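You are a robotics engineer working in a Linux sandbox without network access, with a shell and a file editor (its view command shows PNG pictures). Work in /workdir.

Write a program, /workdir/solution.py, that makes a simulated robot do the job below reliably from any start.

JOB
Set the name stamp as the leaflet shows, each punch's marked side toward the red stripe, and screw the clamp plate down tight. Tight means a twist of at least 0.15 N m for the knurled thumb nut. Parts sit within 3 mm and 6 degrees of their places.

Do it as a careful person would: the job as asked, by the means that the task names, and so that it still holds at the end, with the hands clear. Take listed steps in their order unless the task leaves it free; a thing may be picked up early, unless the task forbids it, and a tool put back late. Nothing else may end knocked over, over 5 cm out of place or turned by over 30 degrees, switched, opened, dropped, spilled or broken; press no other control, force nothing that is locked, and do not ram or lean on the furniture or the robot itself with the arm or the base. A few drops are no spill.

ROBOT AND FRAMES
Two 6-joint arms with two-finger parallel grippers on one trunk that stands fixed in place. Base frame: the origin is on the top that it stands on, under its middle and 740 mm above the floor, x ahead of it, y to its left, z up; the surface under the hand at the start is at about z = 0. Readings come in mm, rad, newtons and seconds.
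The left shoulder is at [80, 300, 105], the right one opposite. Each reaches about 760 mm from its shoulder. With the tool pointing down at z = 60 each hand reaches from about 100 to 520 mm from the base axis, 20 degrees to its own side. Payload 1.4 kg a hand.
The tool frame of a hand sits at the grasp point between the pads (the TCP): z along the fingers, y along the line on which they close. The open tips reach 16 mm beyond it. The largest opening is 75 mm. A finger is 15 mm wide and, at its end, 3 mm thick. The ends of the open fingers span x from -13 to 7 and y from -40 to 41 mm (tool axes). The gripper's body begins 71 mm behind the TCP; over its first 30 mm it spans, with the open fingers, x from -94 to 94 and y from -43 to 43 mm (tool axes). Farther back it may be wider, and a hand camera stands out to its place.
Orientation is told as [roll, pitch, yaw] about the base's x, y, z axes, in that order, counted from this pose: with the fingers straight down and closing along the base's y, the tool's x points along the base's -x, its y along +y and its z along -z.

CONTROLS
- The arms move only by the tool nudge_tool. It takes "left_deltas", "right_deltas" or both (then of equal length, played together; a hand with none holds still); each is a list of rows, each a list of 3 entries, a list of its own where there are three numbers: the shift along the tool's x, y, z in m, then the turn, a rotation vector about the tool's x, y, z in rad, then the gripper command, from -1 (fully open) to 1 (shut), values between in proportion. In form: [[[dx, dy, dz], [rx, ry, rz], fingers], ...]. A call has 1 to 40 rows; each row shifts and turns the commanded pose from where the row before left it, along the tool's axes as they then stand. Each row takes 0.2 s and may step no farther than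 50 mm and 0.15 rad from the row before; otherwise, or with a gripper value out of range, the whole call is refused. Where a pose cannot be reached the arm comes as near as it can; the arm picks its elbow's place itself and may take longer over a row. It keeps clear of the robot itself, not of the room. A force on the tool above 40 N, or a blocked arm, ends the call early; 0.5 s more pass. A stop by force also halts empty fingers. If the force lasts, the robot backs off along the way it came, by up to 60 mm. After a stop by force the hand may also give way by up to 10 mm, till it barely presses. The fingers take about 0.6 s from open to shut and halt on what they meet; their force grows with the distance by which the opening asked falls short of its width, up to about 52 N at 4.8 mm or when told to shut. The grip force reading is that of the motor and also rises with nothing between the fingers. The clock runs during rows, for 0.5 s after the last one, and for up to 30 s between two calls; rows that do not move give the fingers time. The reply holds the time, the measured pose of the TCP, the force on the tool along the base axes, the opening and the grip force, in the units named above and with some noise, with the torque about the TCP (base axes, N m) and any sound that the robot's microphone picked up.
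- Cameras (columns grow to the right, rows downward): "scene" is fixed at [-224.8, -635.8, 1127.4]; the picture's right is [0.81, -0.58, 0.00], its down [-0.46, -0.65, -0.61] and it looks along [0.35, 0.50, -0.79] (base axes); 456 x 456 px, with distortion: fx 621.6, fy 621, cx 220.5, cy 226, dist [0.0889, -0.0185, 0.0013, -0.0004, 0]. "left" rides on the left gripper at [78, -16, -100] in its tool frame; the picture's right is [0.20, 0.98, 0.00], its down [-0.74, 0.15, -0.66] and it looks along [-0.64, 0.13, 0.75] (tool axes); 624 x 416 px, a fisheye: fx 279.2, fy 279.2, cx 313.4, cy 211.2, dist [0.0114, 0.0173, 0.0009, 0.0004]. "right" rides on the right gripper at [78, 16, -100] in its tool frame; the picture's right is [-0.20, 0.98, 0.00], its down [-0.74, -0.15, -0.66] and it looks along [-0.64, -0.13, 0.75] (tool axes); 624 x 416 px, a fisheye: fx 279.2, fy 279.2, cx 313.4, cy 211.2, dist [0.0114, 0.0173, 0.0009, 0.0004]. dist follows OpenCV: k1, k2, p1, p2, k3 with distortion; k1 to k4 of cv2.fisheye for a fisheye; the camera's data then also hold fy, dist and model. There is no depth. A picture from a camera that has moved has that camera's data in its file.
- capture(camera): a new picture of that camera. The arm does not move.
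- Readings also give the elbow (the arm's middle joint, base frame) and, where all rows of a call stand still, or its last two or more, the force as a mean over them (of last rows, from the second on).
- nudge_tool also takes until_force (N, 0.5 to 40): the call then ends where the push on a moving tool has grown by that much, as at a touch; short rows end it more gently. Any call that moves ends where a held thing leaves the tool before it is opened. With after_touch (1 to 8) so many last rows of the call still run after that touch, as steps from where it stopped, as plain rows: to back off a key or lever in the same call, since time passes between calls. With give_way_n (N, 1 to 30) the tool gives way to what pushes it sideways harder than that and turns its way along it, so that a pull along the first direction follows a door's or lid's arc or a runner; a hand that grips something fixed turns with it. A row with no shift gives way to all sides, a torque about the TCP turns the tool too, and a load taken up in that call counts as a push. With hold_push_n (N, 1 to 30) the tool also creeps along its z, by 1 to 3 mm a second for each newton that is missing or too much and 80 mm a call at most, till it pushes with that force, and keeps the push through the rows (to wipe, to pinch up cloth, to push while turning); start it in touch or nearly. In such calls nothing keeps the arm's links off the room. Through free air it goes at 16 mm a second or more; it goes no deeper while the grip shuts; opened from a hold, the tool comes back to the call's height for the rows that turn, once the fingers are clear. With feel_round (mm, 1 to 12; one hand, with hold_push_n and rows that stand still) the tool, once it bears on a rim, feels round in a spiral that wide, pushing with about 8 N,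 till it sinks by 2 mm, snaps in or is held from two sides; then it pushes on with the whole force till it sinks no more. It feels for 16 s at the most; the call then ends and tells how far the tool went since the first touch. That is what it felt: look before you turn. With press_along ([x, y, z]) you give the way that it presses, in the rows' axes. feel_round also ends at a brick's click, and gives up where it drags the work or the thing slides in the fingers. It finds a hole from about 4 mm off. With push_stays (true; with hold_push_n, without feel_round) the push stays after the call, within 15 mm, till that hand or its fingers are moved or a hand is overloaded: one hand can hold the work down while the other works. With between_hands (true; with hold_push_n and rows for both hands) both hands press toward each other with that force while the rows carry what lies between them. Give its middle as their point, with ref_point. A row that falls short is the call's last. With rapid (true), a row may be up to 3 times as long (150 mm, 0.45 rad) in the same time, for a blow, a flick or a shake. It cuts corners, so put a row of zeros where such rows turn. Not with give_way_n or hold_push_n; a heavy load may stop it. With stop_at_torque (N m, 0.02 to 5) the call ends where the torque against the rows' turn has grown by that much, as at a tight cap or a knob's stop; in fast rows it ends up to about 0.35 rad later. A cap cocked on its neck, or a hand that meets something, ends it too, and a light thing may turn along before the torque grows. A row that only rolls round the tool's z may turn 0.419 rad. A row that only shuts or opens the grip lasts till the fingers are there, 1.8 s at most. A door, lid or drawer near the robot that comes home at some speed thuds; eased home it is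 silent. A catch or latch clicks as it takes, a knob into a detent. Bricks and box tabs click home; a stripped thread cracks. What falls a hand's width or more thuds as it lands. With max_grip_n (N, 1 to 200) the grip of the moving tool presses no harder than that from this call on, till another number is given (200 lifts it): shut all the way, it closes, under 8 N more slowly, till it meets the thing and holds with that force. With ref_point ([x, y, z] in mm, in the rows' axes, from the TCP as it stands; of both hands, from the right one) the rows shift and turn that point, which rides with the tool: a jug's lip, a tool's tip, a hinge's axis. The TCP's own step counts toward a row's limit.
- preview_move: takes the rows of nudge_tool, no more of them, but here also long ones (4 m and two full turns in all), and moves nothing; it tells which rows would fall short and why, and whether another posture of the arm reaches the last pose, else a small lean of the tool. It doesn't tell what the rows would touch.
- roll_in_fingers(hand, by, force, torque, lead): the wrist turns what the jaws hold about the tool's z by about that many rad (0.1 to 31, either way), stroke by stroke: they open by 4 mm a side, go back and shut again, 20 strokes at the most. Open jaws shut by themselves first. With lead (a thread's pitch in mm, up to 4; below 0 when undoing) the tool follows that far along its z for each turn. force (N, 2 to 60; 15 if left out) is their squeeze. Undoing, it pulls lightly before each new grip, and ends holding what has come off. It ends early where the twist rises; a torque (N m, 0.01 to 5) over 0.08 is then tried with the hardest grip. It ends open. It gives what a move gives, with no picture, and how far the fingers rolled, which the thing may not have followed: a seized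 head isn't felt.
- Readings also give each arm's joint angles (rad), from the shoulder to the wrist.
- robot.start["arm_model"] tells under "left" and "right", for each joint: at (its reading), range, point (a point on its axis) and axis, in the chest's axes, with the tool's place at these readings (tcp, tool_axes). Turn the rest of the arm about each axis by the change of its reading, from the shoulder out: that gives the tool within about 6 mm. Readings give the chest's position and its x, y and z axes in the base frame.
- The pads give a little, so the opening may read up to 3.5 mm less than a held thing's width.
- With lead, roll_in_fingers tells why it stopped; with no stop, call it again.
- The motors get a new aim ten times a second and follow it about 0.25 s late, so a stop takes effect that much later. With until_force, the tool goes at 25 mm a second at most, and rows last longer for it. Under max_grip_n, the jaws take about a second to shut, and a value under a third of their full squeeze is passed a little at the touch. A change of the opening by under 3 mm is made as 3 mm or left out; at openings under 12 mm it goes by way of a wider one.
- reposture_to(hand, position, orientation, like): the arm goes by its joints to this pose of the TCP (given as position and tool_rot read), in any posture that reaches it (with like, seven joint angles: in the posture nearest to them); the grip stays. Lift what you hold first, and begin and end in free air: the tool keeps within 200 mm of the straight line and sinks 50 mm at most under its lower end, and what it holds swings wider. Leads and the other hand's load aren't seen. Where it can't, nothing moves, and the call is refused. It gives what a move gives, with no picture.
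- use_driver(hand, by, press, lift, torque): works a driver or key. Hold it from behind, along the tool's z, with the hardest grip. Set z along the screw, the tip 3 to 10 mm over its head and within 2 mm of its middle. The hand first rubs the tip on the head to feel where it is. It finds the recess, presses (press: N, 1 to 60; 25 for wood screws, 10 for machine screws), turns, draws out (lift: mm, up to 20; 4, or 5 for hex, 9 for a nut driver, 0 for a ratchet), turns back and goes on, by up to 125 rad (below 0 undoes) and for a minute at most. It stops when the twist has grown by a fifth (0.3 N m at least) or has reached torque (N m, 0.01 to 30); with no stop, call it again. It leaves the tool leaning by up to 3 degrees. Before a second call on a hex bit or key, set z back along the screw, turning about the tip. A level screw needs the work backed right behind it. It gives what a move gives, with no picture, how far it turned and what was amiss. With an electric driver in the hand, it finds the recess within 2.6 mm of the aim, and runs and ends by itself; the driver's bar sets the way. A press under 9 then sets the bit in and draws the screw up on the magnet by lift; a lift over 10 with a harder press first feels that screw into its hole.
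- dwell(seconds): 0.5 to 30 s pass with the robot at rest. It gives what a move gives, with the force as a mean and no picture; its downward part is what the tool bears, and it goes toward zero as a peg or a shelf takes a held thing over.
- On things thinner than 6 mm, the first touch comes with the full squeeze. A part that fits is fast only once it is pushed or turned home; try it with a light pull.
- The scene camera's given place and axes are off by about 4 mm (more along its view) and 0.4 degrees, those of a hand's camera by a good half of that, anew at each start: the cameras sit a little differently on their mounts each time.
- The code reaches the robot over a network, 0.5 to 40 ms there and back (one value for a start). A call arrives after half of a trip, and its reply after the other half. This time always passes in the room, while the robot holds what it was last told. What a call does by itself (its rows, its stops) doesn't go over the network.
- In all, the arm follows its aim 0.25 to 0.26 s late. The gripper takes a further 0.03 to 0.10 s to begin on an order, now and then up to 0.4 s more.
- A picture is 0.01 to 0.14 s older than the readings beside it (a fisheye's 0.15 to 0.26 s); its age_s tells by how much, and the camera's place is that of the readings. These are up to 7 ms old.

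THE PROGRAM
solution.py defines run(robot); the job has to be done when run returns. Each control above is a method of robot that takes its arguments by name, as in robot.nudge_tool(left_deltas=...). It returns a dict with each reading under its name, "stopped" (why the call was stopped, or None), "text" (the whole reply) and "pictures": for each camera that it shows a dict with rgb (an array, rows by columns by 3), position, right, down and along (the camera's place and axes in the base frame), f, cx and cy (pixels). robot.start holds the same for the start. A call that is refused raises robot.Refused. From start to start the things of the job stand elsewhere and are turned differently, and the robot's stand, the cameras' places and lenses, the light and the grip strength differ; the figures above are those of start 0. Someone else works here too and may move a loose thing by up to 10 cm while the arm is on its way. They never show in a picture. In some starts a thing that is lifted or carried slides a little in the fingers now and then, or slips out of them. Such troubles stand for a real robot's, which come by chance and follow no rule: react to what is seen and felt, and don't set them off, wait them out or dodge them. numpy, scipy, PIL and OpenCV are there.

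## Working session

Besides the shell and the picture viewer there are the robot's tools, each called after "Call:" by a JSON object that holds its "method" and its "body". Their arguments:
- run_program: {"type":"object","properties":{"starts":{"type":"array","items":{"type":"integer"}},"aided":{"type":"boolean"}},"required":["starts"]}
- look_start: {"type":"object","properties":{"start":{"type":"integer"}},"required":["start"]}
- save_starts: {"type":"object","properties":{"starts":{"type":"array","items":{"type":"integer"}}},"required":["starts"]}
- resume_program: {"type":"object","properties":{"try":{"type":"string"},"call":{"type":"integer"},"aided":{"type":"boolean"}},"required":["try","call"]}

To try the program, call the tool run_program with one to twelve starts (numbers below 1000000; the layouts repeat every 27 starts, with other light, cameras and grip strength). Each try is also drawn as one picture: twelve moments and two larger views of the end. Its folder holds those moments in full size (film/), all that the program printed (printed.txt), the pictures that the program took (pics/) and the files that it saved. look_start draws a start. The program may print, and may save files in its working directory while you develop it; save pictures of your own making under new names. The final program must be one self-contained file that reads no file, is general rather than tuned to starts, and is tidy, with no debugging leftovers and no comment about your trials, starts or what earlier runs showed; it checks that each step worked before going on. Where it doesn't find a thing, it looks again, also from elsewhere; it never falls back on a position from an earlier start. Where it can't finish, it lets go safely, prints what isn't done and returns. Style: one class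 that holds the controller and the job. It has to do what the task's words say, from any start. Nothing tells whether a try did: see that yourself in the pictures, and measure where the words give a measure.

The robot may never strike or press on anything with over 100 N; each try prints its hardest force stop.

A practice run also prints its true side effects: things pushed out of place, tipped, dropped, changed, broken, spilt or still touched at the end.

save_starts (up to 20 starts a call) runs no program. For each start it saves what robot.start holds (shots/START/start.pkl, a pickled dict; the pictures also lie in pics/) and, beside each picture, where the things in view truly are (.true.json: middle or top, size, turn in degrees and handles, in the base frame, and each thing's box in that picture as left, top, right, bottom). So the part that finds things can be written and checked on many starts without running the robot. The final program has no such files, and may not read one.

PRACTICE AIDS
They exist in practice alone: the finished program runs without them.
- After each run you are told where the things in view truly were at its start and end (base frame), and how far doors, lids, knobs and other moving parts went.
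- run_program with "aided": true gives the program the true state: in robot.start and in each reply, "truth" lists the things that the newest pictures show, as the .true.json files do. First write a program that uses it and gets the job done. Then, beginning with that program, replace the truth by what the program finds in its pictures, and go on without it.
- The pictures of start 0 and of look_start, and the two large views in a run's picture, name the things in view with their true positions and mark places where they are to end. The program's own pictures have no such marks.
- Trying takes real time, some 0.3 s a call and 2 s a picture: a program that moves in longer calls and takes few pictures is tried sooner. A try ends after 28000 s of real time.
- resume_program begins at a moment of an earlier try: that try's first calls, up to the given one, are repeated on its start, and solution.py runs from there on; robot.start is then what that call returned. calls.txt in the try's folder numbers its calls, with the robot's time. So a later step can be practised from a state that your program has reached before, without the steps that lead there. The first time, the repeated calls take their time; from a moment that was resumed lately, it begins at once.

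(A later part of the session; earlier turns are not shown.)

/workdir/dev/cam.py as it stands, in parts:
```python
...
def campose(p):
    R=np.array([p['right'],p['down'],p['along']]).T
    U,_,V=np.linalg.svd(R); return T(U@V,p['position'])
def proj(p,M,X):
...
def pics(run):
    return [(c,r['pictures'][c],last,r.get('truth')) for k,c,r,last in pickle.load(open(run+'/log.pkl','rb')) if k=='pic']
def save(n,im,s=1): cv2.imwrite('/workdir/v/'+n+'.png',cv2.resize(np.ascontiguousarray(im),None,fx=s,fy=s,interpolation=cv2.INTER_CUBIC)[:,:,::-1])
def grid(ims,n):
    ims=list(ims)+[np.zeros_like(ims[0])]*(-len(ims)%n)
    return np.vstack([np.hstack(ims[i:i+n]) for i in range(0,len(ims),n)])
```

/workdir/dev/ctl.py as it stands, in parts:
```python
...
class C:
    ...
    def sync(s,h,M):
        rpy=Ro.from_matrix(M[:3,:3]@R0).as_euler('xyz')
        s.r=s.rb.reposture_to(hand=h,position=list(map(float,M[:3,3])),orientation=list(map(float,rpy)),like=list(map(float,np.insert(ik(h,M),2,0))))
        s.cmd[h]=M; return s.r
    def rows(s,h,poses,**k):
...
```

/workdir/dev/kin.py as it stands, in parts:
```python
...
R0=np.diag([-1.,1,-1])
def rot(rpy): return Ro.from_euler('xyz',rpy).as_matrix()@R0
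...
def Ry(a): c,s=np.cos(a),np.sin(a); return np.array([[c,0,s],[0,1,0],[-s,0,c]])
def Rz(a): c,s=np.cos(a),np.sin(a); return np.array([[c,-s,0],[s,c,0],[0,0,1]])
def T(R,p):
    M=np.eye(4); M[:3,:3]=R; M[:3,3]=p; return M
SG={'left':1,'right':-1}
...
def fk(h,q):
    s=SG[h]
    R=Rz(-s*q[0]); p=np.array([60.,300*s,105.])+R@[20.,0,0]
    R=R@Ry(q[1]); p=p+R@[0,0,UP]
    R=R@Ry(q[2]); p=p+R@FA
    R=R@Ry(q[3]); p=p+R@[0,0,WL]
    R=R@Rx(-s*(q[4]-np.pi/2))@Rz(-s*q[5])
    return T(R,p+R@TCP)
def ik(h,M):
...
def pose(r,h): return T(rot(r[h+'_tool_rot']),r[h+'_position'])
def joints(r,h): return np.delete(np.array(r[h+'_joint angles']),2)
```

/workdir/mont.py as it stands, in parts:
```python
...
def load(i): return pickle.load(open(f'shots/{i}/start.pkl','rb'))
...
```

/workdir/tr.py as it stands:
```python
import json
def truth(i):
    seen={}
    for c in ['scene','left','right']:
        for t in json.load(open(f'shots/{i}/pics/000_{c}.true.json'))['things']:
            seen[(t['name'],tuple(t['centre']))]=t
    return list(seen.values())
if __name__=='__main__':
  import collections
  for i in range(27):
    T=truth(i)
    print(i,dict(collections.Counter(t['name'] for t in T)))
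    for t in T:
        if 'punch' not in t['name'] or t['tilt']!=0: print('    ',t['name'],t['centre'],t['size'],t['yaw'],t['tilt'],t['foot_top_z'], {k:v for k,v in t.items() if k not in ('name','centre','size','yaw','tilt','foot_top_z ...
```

Call:
{"method": "run_program", "body": {"starts": [3]}}

```text
start 3: the program ran to its end; ended at 47 s after 63 calls; force stops 0; side effects: none; picture: runs/010_start3/film.png
truly, at the start (base frame, mm): letter punch middle [207.0, -344.0, 25.0], turned 159.0 degrees; letter punch middle [332.0, 161.0, 25.0], turned -120.0 degrees; letter punch middle [170.0, -37.0, 16.0], turned 97.0 degrees; letter punch middle [439.0, -28.0, 25.0], turned -63.0 degrees; letter punch middle [260.0, -270.0, 25.0], turned -17.0 degrees; letter punch middle [492.0, 94.0, 25.0], turned 56.0 degrees; letter punch middle [536.0, -320.0, 8.0], turned 90.0 degrees; letter punch middle [356.0, 256.0, 25.0], turned 74.0 degrees; letter punch middle [403.0, -236.0, 25.0], turned -170.0 degrees; letter punch middle [171.0, 130.0, 16.0], turned -96.0 degrees; letter punch middle [438.0, 20.0, 25.0], turned 142.0 degrees; letter punch middle [190.0, -213.0, 25.0], turned -173.0 degrees; letter punch middle [469.0, -166.0, 25.0], turned 174.0 degrees; clamp plate middle [260.0, -50.0, 22.0], turned -90.0 degrees; knurled thumb nut middle [504.0, 170.0, 14.0], turned -19.0 degrees; knurled thumb nut middle [478.0, -86.0, 14.0], turned -60.0 degrees
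truly, at the end (base frame, mm): letter punch middle [207.0, -344.0, 25.0], turned 159.0 degrees; letter punch middle [332.0, 161.0, 25.0], turned -120.0 degrees; letter punch middle [170.0, -37.0, 16.0], turned 97.0 degrees; letter punch middle [439.0, -28.0, 25.0], turned -63.0 degrees; letter punch middle [260.0, -270.0, 25.0], turned -17.0 degrees; letter punch middle [492.0, 94.0, 25.0], turned 56.0 degrees; letter punch middle [536.0, -320.0, 8.0], turned 90.0 degrees; letter punch middle [356.0, 256.0, 25.0], turned 74.0 degrees; letter punch middle [403.0, -236.0, 25.0], turned -170.0 degrees; letter punch middle [171.0, 130.0, 16.0], turned -96.0 degrees; letter punch middle [438.0, 20.0, 25.0], turned 142.0 degrees; letter punch middle [190.0, -213.0, 25.0], turned -173.0 degrees; letter punch middle [469.0, -166.0, 25.0], turned 174.0 degrees; clamp plate middle [260.0, -50.0, 22.0], turned -90.0 degrees; knurled thumb nut middle [504.0, 170.0, 14.0], turned -19.0 degrees; knurled thumb nut middle [478.0, -86.0, 14.0], turned -60.0 degrees
```

```bash
cd /workdir; cut -d']' -f1 runs/010_start3/log.txt | paste - - 
```

```text
0.0 [  6.8 -16.1  20.3  18.1   4.6  14.3	2.0 [  6.5 -14.9  18.9  18.2   4.7  15.4
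4.0 [  6.9 -16.9  15.5  14.2   4.6  14.3	6.0 [  6.8 -14.2  19.2  18.    4.3  13.8
8.0 [ 7.1 -9.  18.3 16.5  5.  15.2	10.0 [ 8.4 -9.3 15.9 15.4  5.5 14.3
12.0 [ 8.4 -9.3 15.6 15.   5.5 14.3	14.0 [11.6 -3.9 16.9 16.6  8.2 15.5
16.0 [11.8 -3.4 16.8 16.6  7.5 15.7	18.0 [11.8 -3.4 16.5 16.3  7.5 15.7
20.0 [12.8 -0.3 14.3 14.5  8.  16. 	22.0 [12.8 -0.2 14.  14.2  8.  16. 
24.0 [12.8 -0.2 14.  14.2  8.  16. 	26.0 [13.2  4.2 17.5 17.4  9.2 16.8
28.0 [18.2  7.5 19.2 18.1 17.5 16.3	30.0 [18.4  7.  18.  16.9 19.7 16.6
32.0 [20.7  7.  17.9 16.7 20.  17.9	34.0 [23.  17.3 20.4 24.3 21.8 18.8
36.0 [24.7 19.3 21.4 27.1 25.1 23.8	38.0 [26.9 18.4 20.1 26.3 25.5 26. 
40.0 [27.4 18.7 20.6 26.4 25.6 26.5	38.0 [27.2 17.3 18.4 24.2 24.3 26.5
36.0 [26.8 18.5 20.6 26.1 23.1 24.1	34.0 [26.8 18.5 20.6 26.1 23.1 24.1
32.0 [26.8 19.  21.4 26.4 23.1 24.1	30.0 [26.8 19.  21.8 26.8 23.1 24.1
28.0 [26.4 19.5 22.5 27.1 23.  23.7	26.0 [23.9 19.2 22.5 26.4 20.9 23.3
24.0 [23.2 19.  22.3 26.2 21.1 24.6	22.0 [22.6 19.3 22.6 26.4 21.  24. 
20.0 [22.6 19.3 22.6 26.4 21.  24. 	18.0 [20.8 19.5 23.8 27.4 20.9 23.2
16.0 [20.8 19.5 23.8 27.4 20.9 23.2	14.0 [20.5 19.5 23.4 27.1 20.8 22.9
12.0 [19.  19.  22.5 23.1 18.9 21.9	10.0 [17.9 18.2 18.8 18.1 19.9 23.1
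8.0 [17.9 18.2 18.8 18.1 19.9 23.1	6.0 [17.1 19.2 16.3 14.7 19.8 22.4
4.0 [13.2 19.9 17.7 16.  19.1 18.5	2.0 [12.8 20.5 18.6 16.7 18.7 16.1
0.0 [12.7 20.2 18.2 16.5 18.7 16. 	-2.0 [ 4.6 18.4 12.8 10.8  8.6 10.3
-4.0 [ 5.  19.3 11.4 11.3  8.4 10.3	-6.0 [ 4.1 17.8  9.3  9.5  6.6  7.6
-8.0 [ 4.1 17.8  9.3  9.5  6.6  7.6	-10.0 [-0.  17.6  0.9  2.8  5.1  3.4
-12.0 [-0.4 17.2  0.3  0.3  4.6  3.4	-14.0 [-0.4 17.2  0.3  0.3  4.6  3.4
-16.0 [-2.  17.3  0.8  1.1  4.3  1.8	-18.0 [-5.  18.2  2.6  2.5  0.6 -3.1
-20.0 [-6.2  8.9 -5.1 -7.2 -1.7 -3.4	-22.0 [-7.1  7.4 -7.  -9.  -3.2 -4.1
-24.0 [-10.4   7.6  -6.2  -8.6  -3.   -7.3	-26.0 [-11.9   5.  -12.2 -15.2  -5.4  -9.2
-28.0 [-13.7   3.  -14.  -16.9  -7.9 -11.5	-30.0 [-16.5  -1.8 -18.7 -18.7 -11.8 -13.9
-32.0 [-18.3  -1.8 -18.  -18.5 -14.2 -15.5	-34.0 [-18.6  -2.6 -17.6 -17.7 -15.3 -17.7
-36.0 [-24.1  -5.2 -19.8 -19.4 -19.  -22.6	-38.0 [-25.1  -5.5 -19.9 -18.8 -22.5 -25.6
-40.0 [-27.8  -7.9 -21.2 -21.  -26.4 -27.6	
```

```bash
cd /workdir; cat > dev/t1.py <<'E'
import sys; sys.path.insert(0,'/workdir/dev')
from ctl import *
np.set_printoptions(precision=1,suppress=True,linewidth=200)
q0,s,out=pickle.load(open('runs/010_start3/o.pkl','rb'))
h='left'
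for a,e,r in out[8:52]:
    q=joints(r,h); J=np.array([np.r_[(fk(h,q+d)[:3,3]-fk(h,q)[:3,3])/1e3,Ro.from_matrix(fk(h,q+d)[:3,:3]@fk(h,q)[:3,:3].T).as_rotvec()]/1e-5 for d in np.eye(6)*1e-5])
    tau=J@np.r_[r[h+'_contact_force'],r[h+'_wrist_torque']]
    print(int(a),((q-q0)*s*1e3).round().astype(int),r[h+'_position'],r[h+'_elbow'],(tau*s).round(2).tolist())
E
python3 dev/t1.py
```

```text
16 [12 -2 17 16  6 15] [317.1, -2.7, 75.5] [144.9, 200.0, 345.1] [-0.04, -0.02, -1.0, 1.0, -0.03, 0.1]
18 [12 -2 17 15  6 15] [317.1, -2.7, 75.4] [144.9, 200.0, 345.1] [-0.27, -0.24, -0.6, 0.77, 0.05, 0.11]
20 [12  1 17 16  8 16] [316.7, -2.7, 73.7] [144.9, 199.0, 344.0] [-0.85, 0.51, -1.64, 1.26, 0.3, 0.06]
22 [12  1 17 16  8 16] [316.7, -2.7, 73.6] [144.9, 199.0, 344.0] [-0.61, 0.18, -1.43, 1.24, 0.23, 0.06]
24 [12  1 17 16  8 16] [316.7, -2.7, 73.6] [144.9, 199.0, 344.0] [-0.11, 0.22, -1.12, 0.94, 0.02, 0.0]
26 [12  5 17 16  8 16] [316.7, -2.7, 72.8] [146.3, 199.0, 344.1] [-0.46, 0.56, -1.81, 1.35, 0.14, 0.09]
28 [17  6 17 16 17 16] [316.4, -3.2, 72.0] [144.7, 198.0, 344.1] [-0.67, 0.68, -1.95, 1.43, 0.25, 0.08]
30 [17  6 17 16 19 16] [316.6, -3.0, 71.9] [144.7, 198.0, 344.1] [-0.11, 0.6, -1.64, 1.21, -0.01, 0.1]
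32 [19  6 17 16 19 16] [315.9, -3.6, 71.9] [144.7, 198.0, 344.1] [-0.31, 0.72, -1.66, 1.13, 0.07, 0.04]
34 [23 17 21 22 22 20] [314.4, -2.8, 68.6] [147.1, 194.9, 342.0] [-0.25, 0.83, -2.65, 2.01, 0.05, 0.13]
36 [23 19 21 27 22 22] [313.8, -2.5, 68.1] [147.1, 194.9, 342.0] [-0.24, 1.0, -2.61, 1.85, 0.06, 0.11]
38 [26 19 21 27 24 23] [313.0, -2.9, 68.1] [147.1, 194.9, 342.0] [0.22, 1.09, -2.37, 1.58, -0.17, 0.14]
40 [26 19 22 27 24 23] [312.9, -3.1, 68.1] [146.1, 194.8, 341.9] [-0.52, 1.26, -2.44, 1.53, 0.17, 0.04]
38 [26 19 22 27 24 23] [312.8, -3.2, 68.1] [146.1, 194.8, 341.9] [-0.54, 0.74, -2.14, 1.57, 0.17, 0.04]
36 [26 19 22 27 24 23] [312.9, -3.3, 68.2] [147.2, 194.9, 341.9] [-0.02, 1.28, -2.46, 1.55, -0.02, 0.08]
34 [26 20 22 27 24 23] [312.9, -3.3, 68.2] [147.2, 194.9, 341.9] [-0.52, 1.32, -2.61, 1.68, 0.17, 0.04]
32 [26 19 22 27 24 23] [313.0, -3.4, 68.2] [147.2, 194.9, 341.9] [-0.03, 0.8, -1.64, 1.06, -0.05, 0.15]
30 [26 19 22 27 24 23] [313.0, -3.4, 68.3] [147.2, 194.9, 341.9] [-0.24, 0.57, -1.66, 1.21, 0.07, 0.09]
28 [26 20 22 27 24 23] [313.2, -3.4, 68.3] [147.2, 194.9, 341.9] [0.0, 0.74, -1.56, 1.04, -0.03, 0.1]
26 [23 19 22 27 22 23] [313.8, -3.1, 68.4] [147.2, 194.9, 341.9] [-0.02, 0.12, -0.22, 0.15, -0.01, 0.03]
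24 [23 20 22 27 22 23] [314.0, -2.9, 68.4] [147.2, 194.9, 341.9] [-0.11, 0.1, -0.45, 0.38, 0.02, 0.06]
22 [23 20 22 27 22 23] [314.2, -2.8, 68.4] [147.2, 194.9, 341.9] [-0.02, 0.33, -0.51, 0.31, 0.01, 0.03]
20 [23 20 24 27 22 23] [314.2, -2.8, 68.4] [147.2, 194.9, 341.9] [0.06, 0.35, -0.41, 0.16, -0.03, 0.04]
18 [21 19 22 25 20 23] [314.8, -2.4, 68.6] [147.2, 194.9, 341.9] [0.14, -0.53, 0.93, -0.53, -0.06, -0.04]
16 [21 19 22 25 20 23] [314.8, -2.4, 68.6] [147.2, 194.9, 341.9] [0.34, -0.3, 0.68, -0.42, -0.17, 0.0]
14 [21 19 22 25 20 23] [314.9, -2.3, 68.5] [147.2, 194.9, 341.9] [-0.09, -0.08, 0.47, -0.37, 0.01, 0.02]
12 [19 19 22 22 20 22] [315.6, -2.7, 68.5] [147.2, 194.9, 341.9] [0.31, -0.67, 1.85, -1.31, -0.07, -0.1]
10 [17 19 21 18 19 22] [316.2, -2.5, 67.9] [147.0, 195.8, 341.8] [0.2, -0.83, 1.56, -0.97, -0.06, -0.03]
8 [17 19 21 18 19 22] [316.2, -2.5, 67.9] [147.0, 195.8, 341.8] [0.63, -0.3, 1.23, -0.95, -0.25, -0.0]
6 [16 19 15 15 19 22] [316.5, -2.4, 66.9] [147.0, 195.8, 341.8] [0.32, -0.72, 2.29, -1.72, -0.1, -0.11]
4 [12 19 15 15 19 18] [317.8, -1.5, 67.0] [148.0, 195.9, 341.9] [0.27, -0.64, 1.96, -1.47, -0.09, -0.05]
2 [12 19 17 15 19 16] [318.0, -1.5, 67.0] [148.0, 195.9, 341.9] [0.72, -0.35, 1.08, -0.8, -0.28, 0.05]
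0 [12 19 15 15 19 16] [318.0, -1.4, 67.0] [148.0, 195.9, 341.9] [0.34, -0.58, 1.26, -0.8, -0.1, 0.03]
-2 [ 3 19 14 10  8  9] [319.4, -0.4, 66.3] [148.9, 197.0, 341.8] [0.3, -0.71, 2.19, -1.63, -0.1, -0.07]
-4 [ 3 19 10 10  6  9] [318.9, -0.1, 65.6] [148.9, 197.0, 341.8] [0.56, -0.54, 2.16, -1.7, -0.23, -0.05]
-6 [ 3 19 10 10  6  8] [319.0, -0.0, 65.6] [148.9, 197.0, 341.8] [0.19, -0.76, 2.03, -1.43, -0.08, -0.06]
-8 [ 3 19 10 10  6  8] [319.0, -0.0, 65.6] [148.9, 197.0, 341.8] [0.3, -0.49, 1.74, -1.3, -0.13, -0.02]
-10 [ 0 17  1  3  5  4] [319.8, 1.4, 63.6] [148.9, 197.0, 341.8] [0.62, -0.33, 2.16, -1.82, -0.23, -0.07]
-12 [ 0 17  1  1  3  2] [320.1, 1.1, 63.6] [148.9, 197.0, 341.8] [0.1, -0.48, 2.18, -1.78, 0.0, -0.14]
-14 [ 0 17  0  1  3  2] [320.1, 1.1, 63.6] [148.9, 197.0, 341.8] [0.08, -0.71, 2.54, -1.96, 0.0, -0.11]
-16 [-4 17  1  1  3  1] [320.6, 1.5, 63.7] [149.1, 198.0, 341.8] [0.58, -0.5, 1.72, -1.31, -0.22, -0.01]
-18 [-5 17  1  1 -1 -3] [321.3, 1.8, 63.8] [150.1, 198.0, 342.0] [0.09, -0.33, 1.74, -1.44, -0.08, -0.01]
-20 [-7  8 -5 -8 -2 -5] [321.8, 1.4, 65.4] [148.1, 199.0, 343.1] [0.24, -0.71, 2.62, -2.01, -0.08, -0.14]
-22 [ -9   8  -7 -10  -4  -6] [321.9, 1.5, 65.5] [147.9, 200.1, 342.9] [0.21, -0.77, 2.81, -2.17, -0.02, -0.16]
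```

```bash
cd /workdir; cat > solution.py <<'E'
import sys; sys.path.insert(0,'/workdir/dev')
from ctl import *
np.set_printoptions(precision=1,suppress=True,linewidth=200)
D=np.array([10,22,16,14,15,15])*1e-3
def run(robot):
    c=C(robot); h='left'; f=open('log.txt','a')
    c.sync('right',T(rot([0,0,-.6]),[280,-470,150]))
    R=Rz(-np.pi/2)@R0@Ry(-.26)
    M0=T(R,[320,0,70]); c.sync(h,M0); q0=ik(h,M0); out=[]
    s=np.array([1,1,-1,1,1,1.])
    for sg,A in ((1,np.arange(30,61,2.)),(-1,np.arange(14,-17,-2.))):
      for a in A:
        q=q0+a*s*1e-3; c.rows(h,[fk(h,q-1.5*D*s*sg),fk(h,q)]); q=ik(h,pose(c.r,h))
        print(a,(q-q0)*s*1e3-a,file=f)
    # plain small shifts and turns
    for d in ([0,0,.25,0],[0,.25,0,0],[0,0,0,.001]):
        step=lambda k: T(Rz(d[3]*k)@c.cmd[h][:3,:3],c.cmd[h][:3,3]+np.array(d[:3])*k)
        c.rows(h,[step(20*i) for i in range(1,6)]); P=pose(c.r,h); o=[]
        for i in range(20):
            c.rows(h,[step(1)]); Q=pose(c.r,h); o.append((Q[:3,3]-P[:3,3])@d[:3]*4 if not d[3] else Ro.from_matrix(Q[:3,:3]@P[:3,:3].T).as_rotvec()[2]*1e3)
        print(d,np.array(o),file=f)
    f.close()
E
```

```text
(no output)
```

Call:
{"method": "run_program", "body": {"starts": [3], "aided": true}}

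```text
start 3: the program ran to its end; ended at 80 s after 97 calls; force stops 0; side effects: none; picture: runs/011_start3/film.png
truly, at the start (base frame, mm): letter punch middle [207.0, -344.0, 25.0], turned 159.0 degrees; letter punch middle [332.0, 161.0, 25.0], turned -120.0 degrees; letter punch middle [170.0, -37.0, 16.0], turned 97.0 degrees; letter punch middle [439.0, -28.0, 25.0], turned -63.0 degrees; letter punch middle [260.0, -270.0, 25.0], turned -17.0 degrees; letter punch middle [492.0, 94.0, 25.0], turned 56.0 degrees; letter punch middle [536.0, -320.0, 8.0], turned 90.0 degrees; letter punch middle [356.0, 256.0, 25.0], turned 74.0 degrees; letter punch middle [403.0, -236.0, 25.0], turned -170.0 degrees; letter punch middle [171.0, 130.0, 16.0], turned -96.0 degrees; letter punch middle [438.0, 20.0, 25.0], turned 142.0 degrees; letter punch middle [190.0, -213.0, 25.0], turned -173.0 degrees; letter punch middle [469.0, -166.0, 25.0], turned 174.0 degrees; clamp plate middle [260.0, -50.0, 22.0], turned -90.0 degrees; knurled thumb nut middle [504.0, 170.0, 14.0], turned -19.0 degrees; knurled thumb nut middle [478.0, -86.0, 14.0], turned -60.0 degrees
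truly, at the end (base frame, mm): letter punch middle [207.0, -344.0, 25.0], turned 159.0 degrees; letter punch middle [332.0, 161.0, 25.0], turned -120.0 degrees; letter punch middle [170.0, -37.0, 16.0], turned 97.0 degrees; letter punch middle [439.0, -28.0, 25.0], turned -63.0 degrees; letter punch middle [260.0, -270.0, 25.0], turned -17.0 degrees; letter punch middle [492.0, 94.0, 25.0], turned 56.0 degrees; letter punch middle [536.0, -320.0, 8.0], turned 90.0 degrees; letter punch middle [356.0, 256.0, 25.0], turned 74.0 degrees; letter punch middle [403.0, -236.0, 25.0], turned -170.0 degrees; letter punch middle [171.0, 130.0, 16.0], turned -96.0 degrees; letter punch middle [438.0, 20.0, 25.0], turned 142.0 degrees; letter punch middle [190.0, -213.0, 25.0], turned -173.0 degrees; letter punch middle [469.0, -166.0, 25.0], turned 174.0 degrees; clamp plate middle [260.0, -50.0, 22.0], turned -90.0 degrees; knurled thumb nut middle [504.0, 170.0, 14.0], turned -19.0 degrees; knurled thumb nut middle [478.0, -86.0, 14.0], turned -60.0 degrees
```

```bash
cd /workdir; head -32 runs/011_start3/log.txt | paste - -; tail -3 runs/011_start3/log.txt
```

```text
30.0 [-11.1 -20.1 -16.3 -14.6 -17.2  -9.8]	32.0 [-12.7 -20.9 -16.9 -14.9 -17.9 -11.7]
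34.0 [-10.1 -22.9 -19.6 -16.  -13.9 -15.3]	36.0 [ -9.9 -22.6 -22.1 -13.8 -13.3 -15.3]
38.0 [-11.1 -23.2 -21.6 -13.4 -13.7 -15.6]	40.0 [-13.1 -24.6 -22.3 -14.4 -16.1 -15.7]
42.0 [ -9.3 -19.3 -16.3 -11.6 -12.  -12.6]	44.0 [ -9.1 -22.4 -21.9 -14.7 -11.  -12.7]
46.0 [ -9.  -23.2 -22.1 -14.4 -11.8 -11. ]	48.0 [-10.7 -24.7 -23.4 -15.  -15.4 -12.8]
50.0 [ -8.5 -23.9 -23.7 -15.3  -9.5 -13. ]	52.0 [ -9.7 -25.1 -25.4 -16.3 -10.2 -14.4]
54.0 [-11.2 -22.4 -20.4 -14.1 -11.3 -14.2]	56.0 [-10.8 -22.9 -21.3 -12.3 -13.8 -16.4]
58.0 [ -9.6 -23.  -21.1 -12.6 -11.  -13.4]	60.0 [ -9.3 -25.  -23.5 -15.   -9.8 -13.1]
14.0 [ 7.7 20.6 19.4 20.5 16.9 17.1]	12.0 [ 9.3 23.5 17.6 17.3 14.8 14.9]
10.0 [10.2 25.1 13.8 13.4 15.8 14.9]	8.0 [11.4 26.4 13.9 13.  19.2 16.3]
6.0 [ 8.  28.4 13.3 12.4 13.3 12.9]	4.0 [ 9.1 30.1 13.5 12.3 14.6 14.2]
2.0 [10.4 30.8 14.5 13.4 14.9 13.8]	0.0 [11.5 31.3 14.2 13.2 15.5 15.1]
-2.0 [10.2 32.2 14.9 14.3 15.3 11.9]	-4.0 [11.6 32.2 14.  14.  17.3 13.5]
-6.0 [10.  30.8 13.7 13.2 17.7 12.6]	-8.0 [11.1 30.5 13.9 14.3 18.3 14. ]
-10.0 [ 6.9 31.2 14.8 15.7 11.9 11.9]	-12.0 [ 7.4 32.  15.4 16.6 12.  10.7]
-14.0 [ 9.4 34.  17.4 18.6 14.  12.7]	-16.0 [10.7 30.9 13.3 14.1 13.2 12.9]
[0, 0, 0.25, 0] [0.5 0.8 0.9 2.1 2.3 2.5 2.6 2.9 3.1 3.2 3.3 3.5 3.6 3.8 3.9 5.2 5.3 5.5 6.4 6.6]
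[0, 0.25, 0, 0] [0.  0.  0.1 0.2 0.9 1.7 1.7 1.8 1.9 2.  2.3 2.6 2.8 2.9 3.  3.  3.1 3.6 3.7 4.1]
[0, 0, 0, 0.001] [ 7.   7.   7.   7.   7.   9.   9.  12.5 14.5 14.5 19.  19.  19.  19.  19.  19.  25.3 26.7 26.7 26.7]
```

```bash
cd /workdir; cat > dev/t1.py <<'E'
import sys; sys.path.insert(0,'/workdir/dev')
from ctl import *
np.set_printoptions(precision=1,suppress=True,linewidth=200)
def grav(h,q):
    e=np.eye(6)*1e-4; f=lambda q: (fk(h,q)@[-44,0,-110,1])[2]
    return np.array([(f(q+d)-f(q))/1e-4 for d in e])/300
for run in ['007_start0','007_start14','007_start25']:
  log=pickle.load(open('runs/'+run+'/log.pkl','rb'))
  for h in SG:
    L=[x for x in log if x[0]=='mv' and x[1]==h]
    C_=np.array([x[2] for x in L]); Q=np.array([ik(h,pose(x[3],h)) for x in L]); G=np.array([grav(h,q) for q in Q])
    E=(C_-Q)[1:]*1e3; dq=np.diff(Q,axis=0); G=G[1:]; o=[]
    for j in range(6):
        ok=abs(dq[:,j])>.06; s=np.sign(dq[ok,j]); g=G[ok,j]; e=E[ok,j]
        A=np.c_[s,s*0+1]; x=np.linalg.lstsq(A,e,rcond=None)[0]; r0=(e-A@x).std()
        A=np.c_[s,s*abs(g),s*0+1,g]; y=np.linalg.solve(A.T@A+np.diag([0,.01,0,.01]),A.T@e)
        o.append('%s %.1f>%.1f'%(y.round().astype(int).tolist(),r0,(e-A@y).std()))
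    print(run[4:],h,' | '.join(o))
print(G.min(0),G.max(0))
E
python3 dev/t1.py
```

```text
start0 left [7, 0, 0, 0] 3.7>3.7 | [-2, 17, -7, -6] 5.1>3.8 | [6, 14, 25, 31] 5.0>4.5 | [12, -10, -2, 3] 2.9>2.8 | [14, 30, 1, 34] 2.8>2.3 | [14, 0, 1, 0] 3.8>3.8
start0 right [4, 0, -2, 0] 4.0>4.0 | [-4, 22, 9, 10] 7.6>5.0 | [16, 1, -18, -17] 6.4>6.3 | [17, -21, 0, 7] 4.4>4.3 | [12, 33, 0, 32] 3.0>2.3 | [12, 0, -1, 0] 3.3>3.3
start14 left [5, 0, 0, 0] 3.6>3.6 | [-1, 17, -5, -5] 5.7>4.7 | [14, 3, -12, -13] 4.2>4.1 | [16, -19, -3, 19] 4.4>4.1 | [14, 11, -1, 39] 2.8>2.3 | [15, 0, 1, 0] 4.0>4.0
start14 right [4, 0, 15, 0] 27.8>27.8 | [0, 17, -4, -5] 6.9>6.0 | [-17, 37, -73, -86] 20.7>20.0 | [17, 8, 0, 37] 7.1>6.8 | [13, 3, 5, 51] 10.6>10.3 | [21, 0, -7, 0] 17.1>17.1
start25 left [7, 0, 0, 0] 2.0>2.0 | [-3, 21, 1, 4] 4.9>3.4 | [6, 13, -21, -23] 3.2>2.8 | [12, 6, 0, 21] 3.1>2.8 | [14, 21, -1, 12] 1.9>1.7 | [15, 0, 1, 0] 4.2>4.2
start25 right [4, 0, -1, 0] 3.0>3.0 | [1, 20, 7, 9] 6.3>3.3 | [33, -18, -5, -4] 5.5>5.4 | [13, 24, 1, 26] 5.2>5.0 | [13, 22, -1, 57] 3.3>1.9 | [13, 0, -1, 0] 5.4>5.4
[ 0.  -1.4 -1.  -0.2 -0.1 -0. ] [ 0.  -0.5 -0.8  0.1  0.1  0. ]
```

```bash
cd /workdir; cat > dev/t1.py <<'E'
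import sys; sys.path.insert(0,'/workdir/dev')
from cam import *
P=[x for x in pics('runs/008_start19') if x[0]=='left']
ims=[]
for i in (0,3):
    p=P[i][1]; M=np.linalg.inv(pose(P[i][2],'left'))@campose(p); gap=P[i][2]['left_finger_gap']
    im=(255*(p['rgb']/255.)**.55).astype(np.uint8); s=3
    im=cv2.resize(im,None,fx=s,fy=s,interpolation=cv2.INTER_CUBIC)
    for sg in(-1,1):
        for a,b in (((7,0,16),(-6,0,16)),((-6,0,16),(-38,0,-22)),((7,0,16),(10,0,-60)),((7,3,16),(8,13,-20)),((8,13,-20),(10,22,-50)),((-38,0,-22),(-60,0,-42))):
            X=np.linspace(a,b,8)*[1,sg,1]+[0,sg*gap/2,0]
            for u in proj(p,M,X): cv2.circle(im,tuple(np.round((u+.5)*s-.5).astype(int)),1,(255,0,255),-1)
    ims.append(im[130*s:400*s,90*s:520*s])
save('a',np.vstack(ims),.8)
E
python3 dev/t1.py
```

```text
(no output)
```

View /workdir/v/a.png

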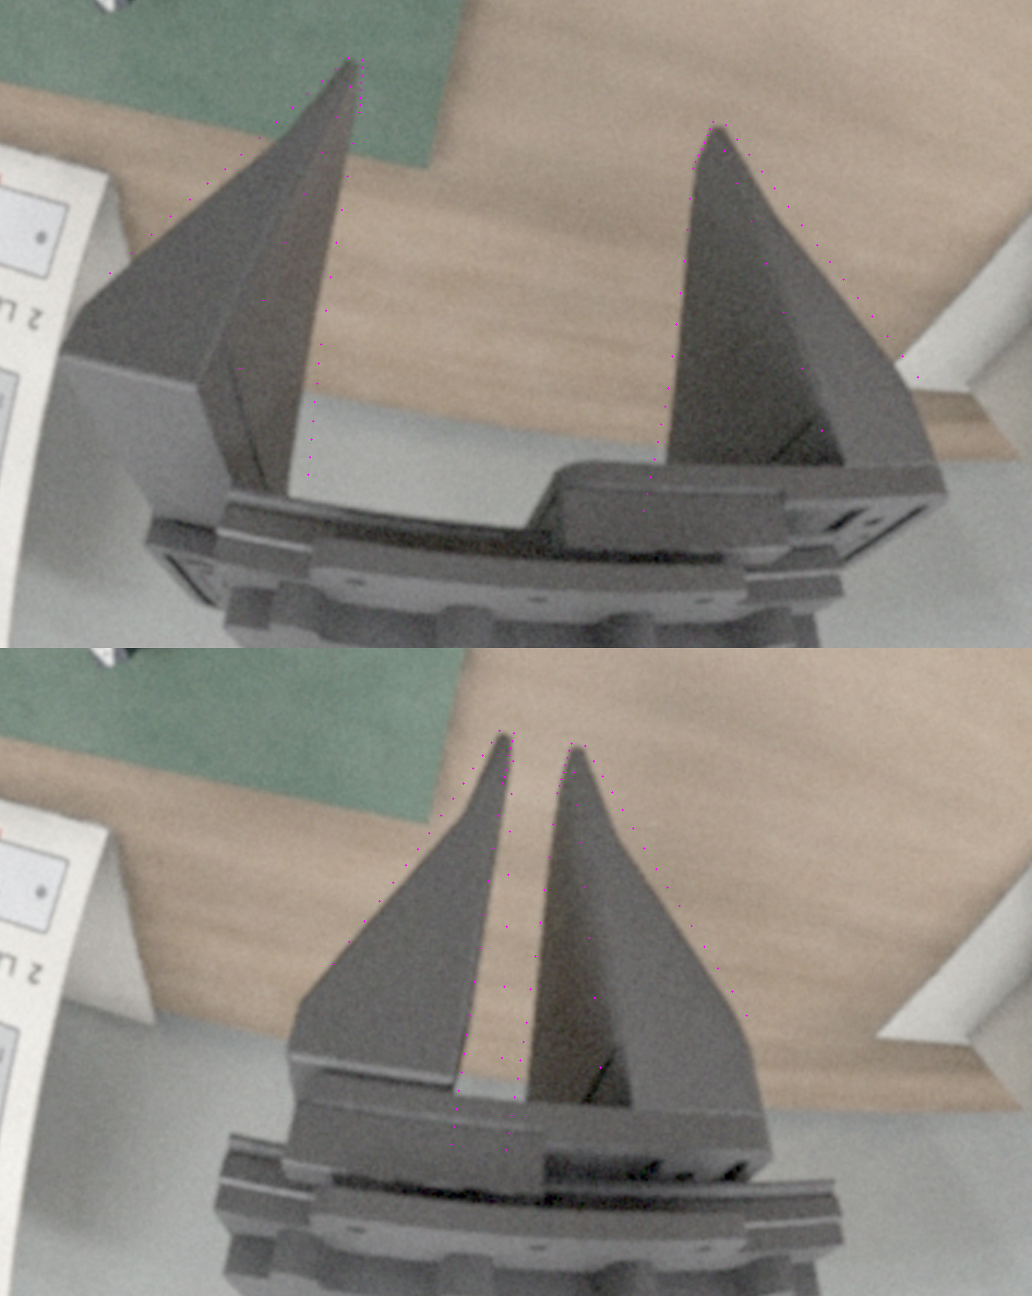

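```bash
cd /workdir; cat > dev/t1.py <<'E'
import sys; sys.path.insert(0,'/workdir/dev'); sys.path.insert(0,'/workdir')
from cam import *
from tr import truth
np.set_printoptions(precision=1,suppress=True,linewidth=200)
names={}
A=[]
for i in range(27):
    s=pickle.load(open(f'shots/{i}/start.pkl','rb')); Tt=truth(i)
    e=[np.abs(fk(h,joints(s,h))[:3,3]-s[h+'_position']).max() for h in SG]
    pl=[t for t in Tt if t['name']=='clamp plate']; pl=np.array(pl[0]['centre']) if pl else None
    for t in Tt:
        names.setdefault(t['name'],[]).append(t)
        if pl is not None and t['name'] in('letter punch','knurled thumb nut'): A.append(np.r_[np.array(t['centre'])[:2]-pl[:2]-[85,0],t['centre'],t['tilt'],t['name']=='letter punch',i])
    if i%5==0: print(i,np.round(e,1),s['chest position'])
for k,v in names.items(): print(k,len(v),{a:b for a,b in v[0].items() if a!='box'})
for run in ['007_start0','007_start14','007_start25']:
    S={}
    for x in pics('runs/'+run):
        for t in x[3] or []: S[t['name'],tuple(t['centre'])]=t
    print([ {a:b for a,b in t.items() if a!='box'} for t in S.values() if not any(w in t['name'] for w in('punch','nut','plate'))])
A=np.array(A); print(A.min(0),A.max(0))
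im=np.full((560,1040,3),255,np.uint8); f=lambda x,y:(int(520-y),int(280-x))
cv2.rectangle(im,f(160,370),f(-160,-370),(0,150,0)); cv2.rectangle(im,f(61,128),f(-1,-128),(0,0,0)); cv2.rectangle(im,f(-57,127),f(-113,-127),(0,0,0))
for a in A: cv2.circle(im,f(*a[:2]),5,(255,0,0) if a[5] and a[6] else (0,0,255) if a[6] else (200,160,0),-1 if a[5] or not a[6] else 1)
save('a',im)
E
python3 dev/t1.py
```

```text
0 [0.4 0.1] [-0.2, -0.0, 105.1]
5 [0.1 0.4] [-0.1, -0.2, 105.0]
10 [0.6 0.2] [0.0, -0.1, 105.0]
15 [0.6 0.2] [-0.1, -0.1, 105.2]
20 [0.4 0.1] [0.1, -0.0, 105.1]
25 [0.5 0.4] [-0.2, 0.1, 105.1]
letter punch 350 {'name': 'letter punch', 'centre': [223.0, -336.0, 25.0], 'size': [15.0, 18.0, 31.0], 'yaw': -54.0, 'tilt': 0, 'foot_top_z': [9.0, 40.0]}
clamp plate 27 {'name': 'clamp plate', 'centre': [260.0, 0.0, 22.0], 'size': [254.0, 56.0, 6.0], 'yaw': -90.0, 'tilt': 0, 'foot_top_z': [19.0, 25.0]}
knurled thumb nut 54 {'name': 'knurled thumb nut', 'centre': [488.0, 32.0, 14.0], 'size': [26.0, 26.0, 10.0], 'yaw': 168.0, 'tilt': 0, 'foot_top_z': [9.0, 20.0]}
spare punch 1 {'name': 'spare punch', 'centre': [326.0, -276.0, 25.0], 'size': [15.0, 18.0, 31.0], 'yaw': -85.0, 'tilt': 0, 'foot_top_z': [9.0, 40.0]}
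[{'name': 'stamp holder', 'centre': [375.0, 0.0, 26.0], 'size': [256.0, 62.0, 34.0], 'yaw': -90.0, 'tilt': 0, 'foot_top_z': [9.0, 43.0]}, {'name': 'green felt board', 'centre': [345.0, 0.0, 10.0], 'size': [740.0, 320.0, 19.0], 'yaw': -90.0, 'tilt': 0, 'foot_top_z': [0.0, 19.0]}]
[{'name': 'green felt board', 'centre': [295.0, 0.0, 10.0], 'size': [740.0, 320.0, 19.0], 'yaw': -90.0, 'tilt': 0, 'foot_top_z': [0.0, 19.0]}, {'name': 'stamp holder', 'centre': [325.0, 0.0, 26.0], 'size': [256.0, 62.0, 34.0], 'yaw': -90.0, 'tilt': 0, 'foot_top_z': [9.0, 43.0]}]
[{'name': 'green felt board', 'centre': [345.0, 50.0, 10.0], 'size': [740.0, 320.0, 19.0], 'yaw': -90.0, 'tilt': 0, 'foot_top_z': [0.0, 19.0]}, {'name': 'stamp holder', 'centre': [375.0, 50.0, 26.0], 'size': [256.0, 62.0, 34.0], 'yaw': -90.0, 'tilt': 0, 'foot_top_z': [9.0, 43.0]}]
[-202. -401.   93. -434.    8.    0.    0.    0.] [198. 406. 543. 467.  25. 100.   1.  26.]
```

View /workdir/v/a.png

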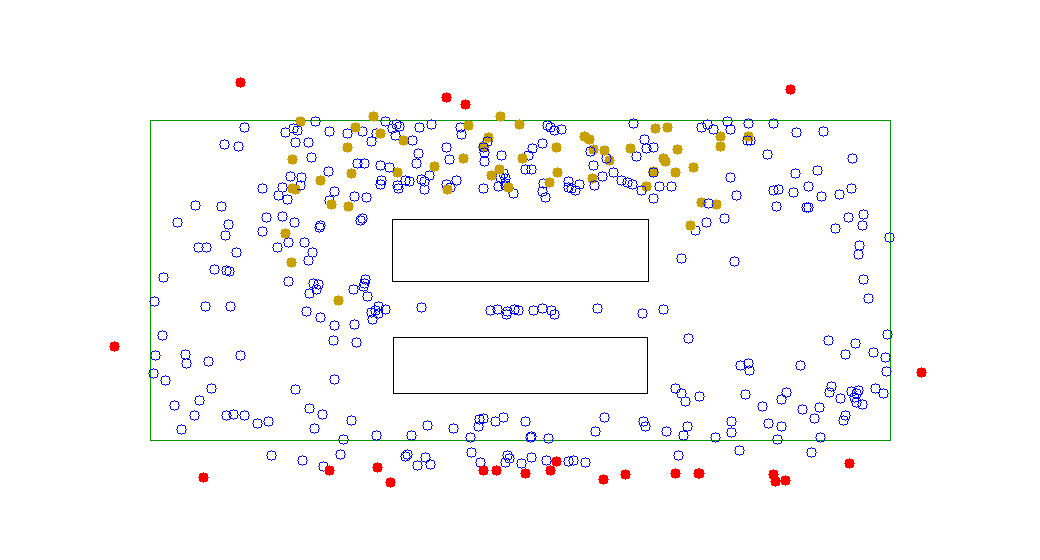

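```bash
cd /workdir; cat > dev/t1.py <<'E'
import sys; sys.path.insert(0,'/workdir/dev')
from pv import *
O=[]
for run in ['007_start0','007_start25']:
    E=[(i,d) for i,d in enumerate(D) if d['run']==run]
    def sc(d):
        M=d['M']; v=np.array([380,0,130])-M[:3,3]; return v@M[:3,2]/np.linalg.norm(v)-3*d['mask'][tuple(np.clip(proj(d['p'],M,[380,0,130])[::-1],0,[415,623]).astype(int))]
    E.sort(key=lambda e:-sc(e[1])); print([e[0] for e in E[:3]])
    O+=[e[1]['p']['rgb'] for e in E[:3]]
save('a',grid(O,2))
E
python3 dev/t1.py
```

```text
[3, 48, 35]
[132, 166, 130]
```

View /workdir/v/a.png

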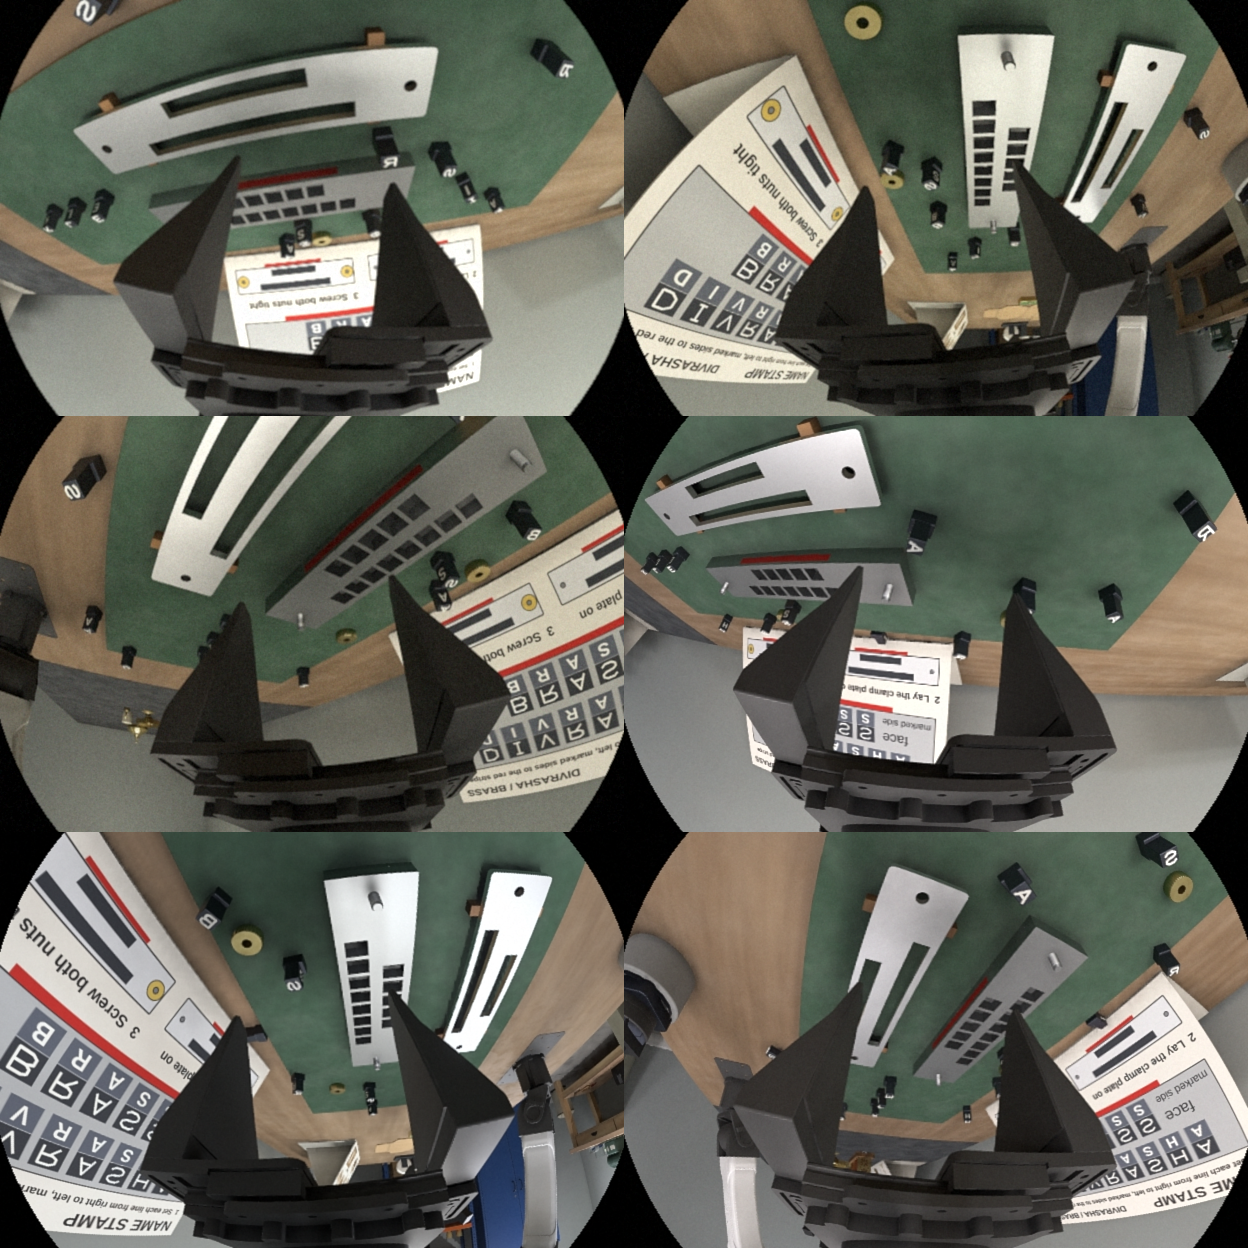

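View /workdir/v/scene0.png

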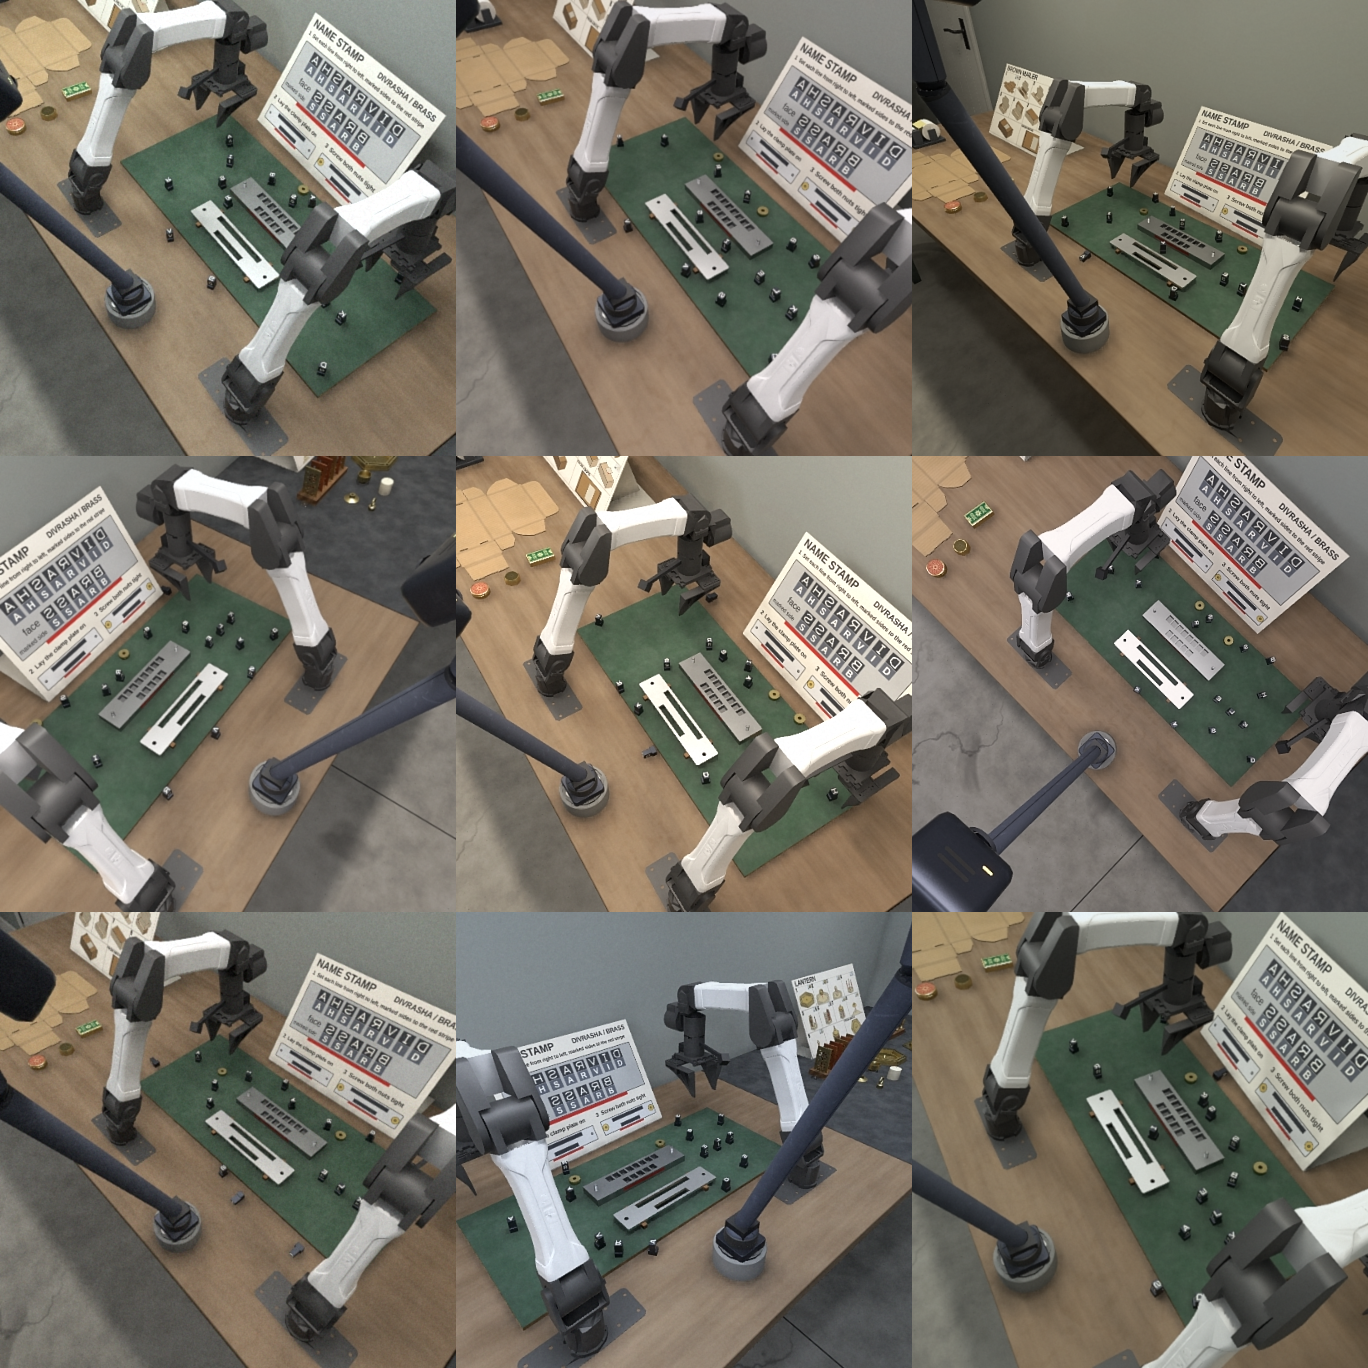

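```bash
cd /workdir; cat > dev/t1.py <<'E'
import sys; sys.path.insert(0,'/workdir/dev')
from pv import *
from scipy.optimize import least_squares
sc=pickle.load(open('shots/0/start.pkl','rb'))['pictures']['scene']; Ms=campose(sc); Ms[:2,3]-=[260,0]
obs=[(48,-1,0,173,56),(3,-1,0,226,257),(3,1,0,480,226),(35,-1,0,392,229),(35,-1,1,463,385),(None,1,1,315,13),(None,-1,1,449,116),(None,1,0,258,112)]
def f(x):
    o=[]
    for i,s,t,u,v in obs:
        X=Rz(x[2])@[t*x[4]*np.sin(x[5]),s*x[3],t*x[4]*np.cos(x[5])]+[x[0],x[1],x[6]]
        o.append((proj(sc,Ms,X) if i is None else proj(D[i]['p'],D[i]['M'],X))-[u,v])
    return np.r_[np.ravel(o),x[6]/3]
r=least_squares(f,[280,0,0,200,300,.4,0]); print(r.x.round(2),r.fun.round(1))
x=r.x; P=T(Rz(x[2])@Ry(x[5]),[x[0],x[1],x[6]])
O=[]
for i in (48,35,3):
    yy,zz=np.meshgrid(np.arange(230,-230,-1.),np.arange(330,-20,-1.)); X=np.stack([0*yy,yy,zz],-1)@P[:3,:3].T+P[:3,3]; uv=proj(D[i]['p'],D[i]['M'],X).astype(np.float32)
    O.append(cv2.remap(D[i]['p']['rgb'],uv[...,0],uv[...,1],cv2.INTER_CUBIC))
save('a',np.hstack(O))
E
python3 dev/t1.py
```

```text
[ 2.8665e+02  8.8210e+01 -7.0000e-02  2.1315e+02  2.9736e+02  5.4000e-01
  1.0090e+01] [-2.8  1.9 -1.9  2.9  1.9  1.6 -3.5 -7.7 -0.7 -0.7  2.  -2.4 -2.3  0.5
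 -0.9  4.2  3.4]
```

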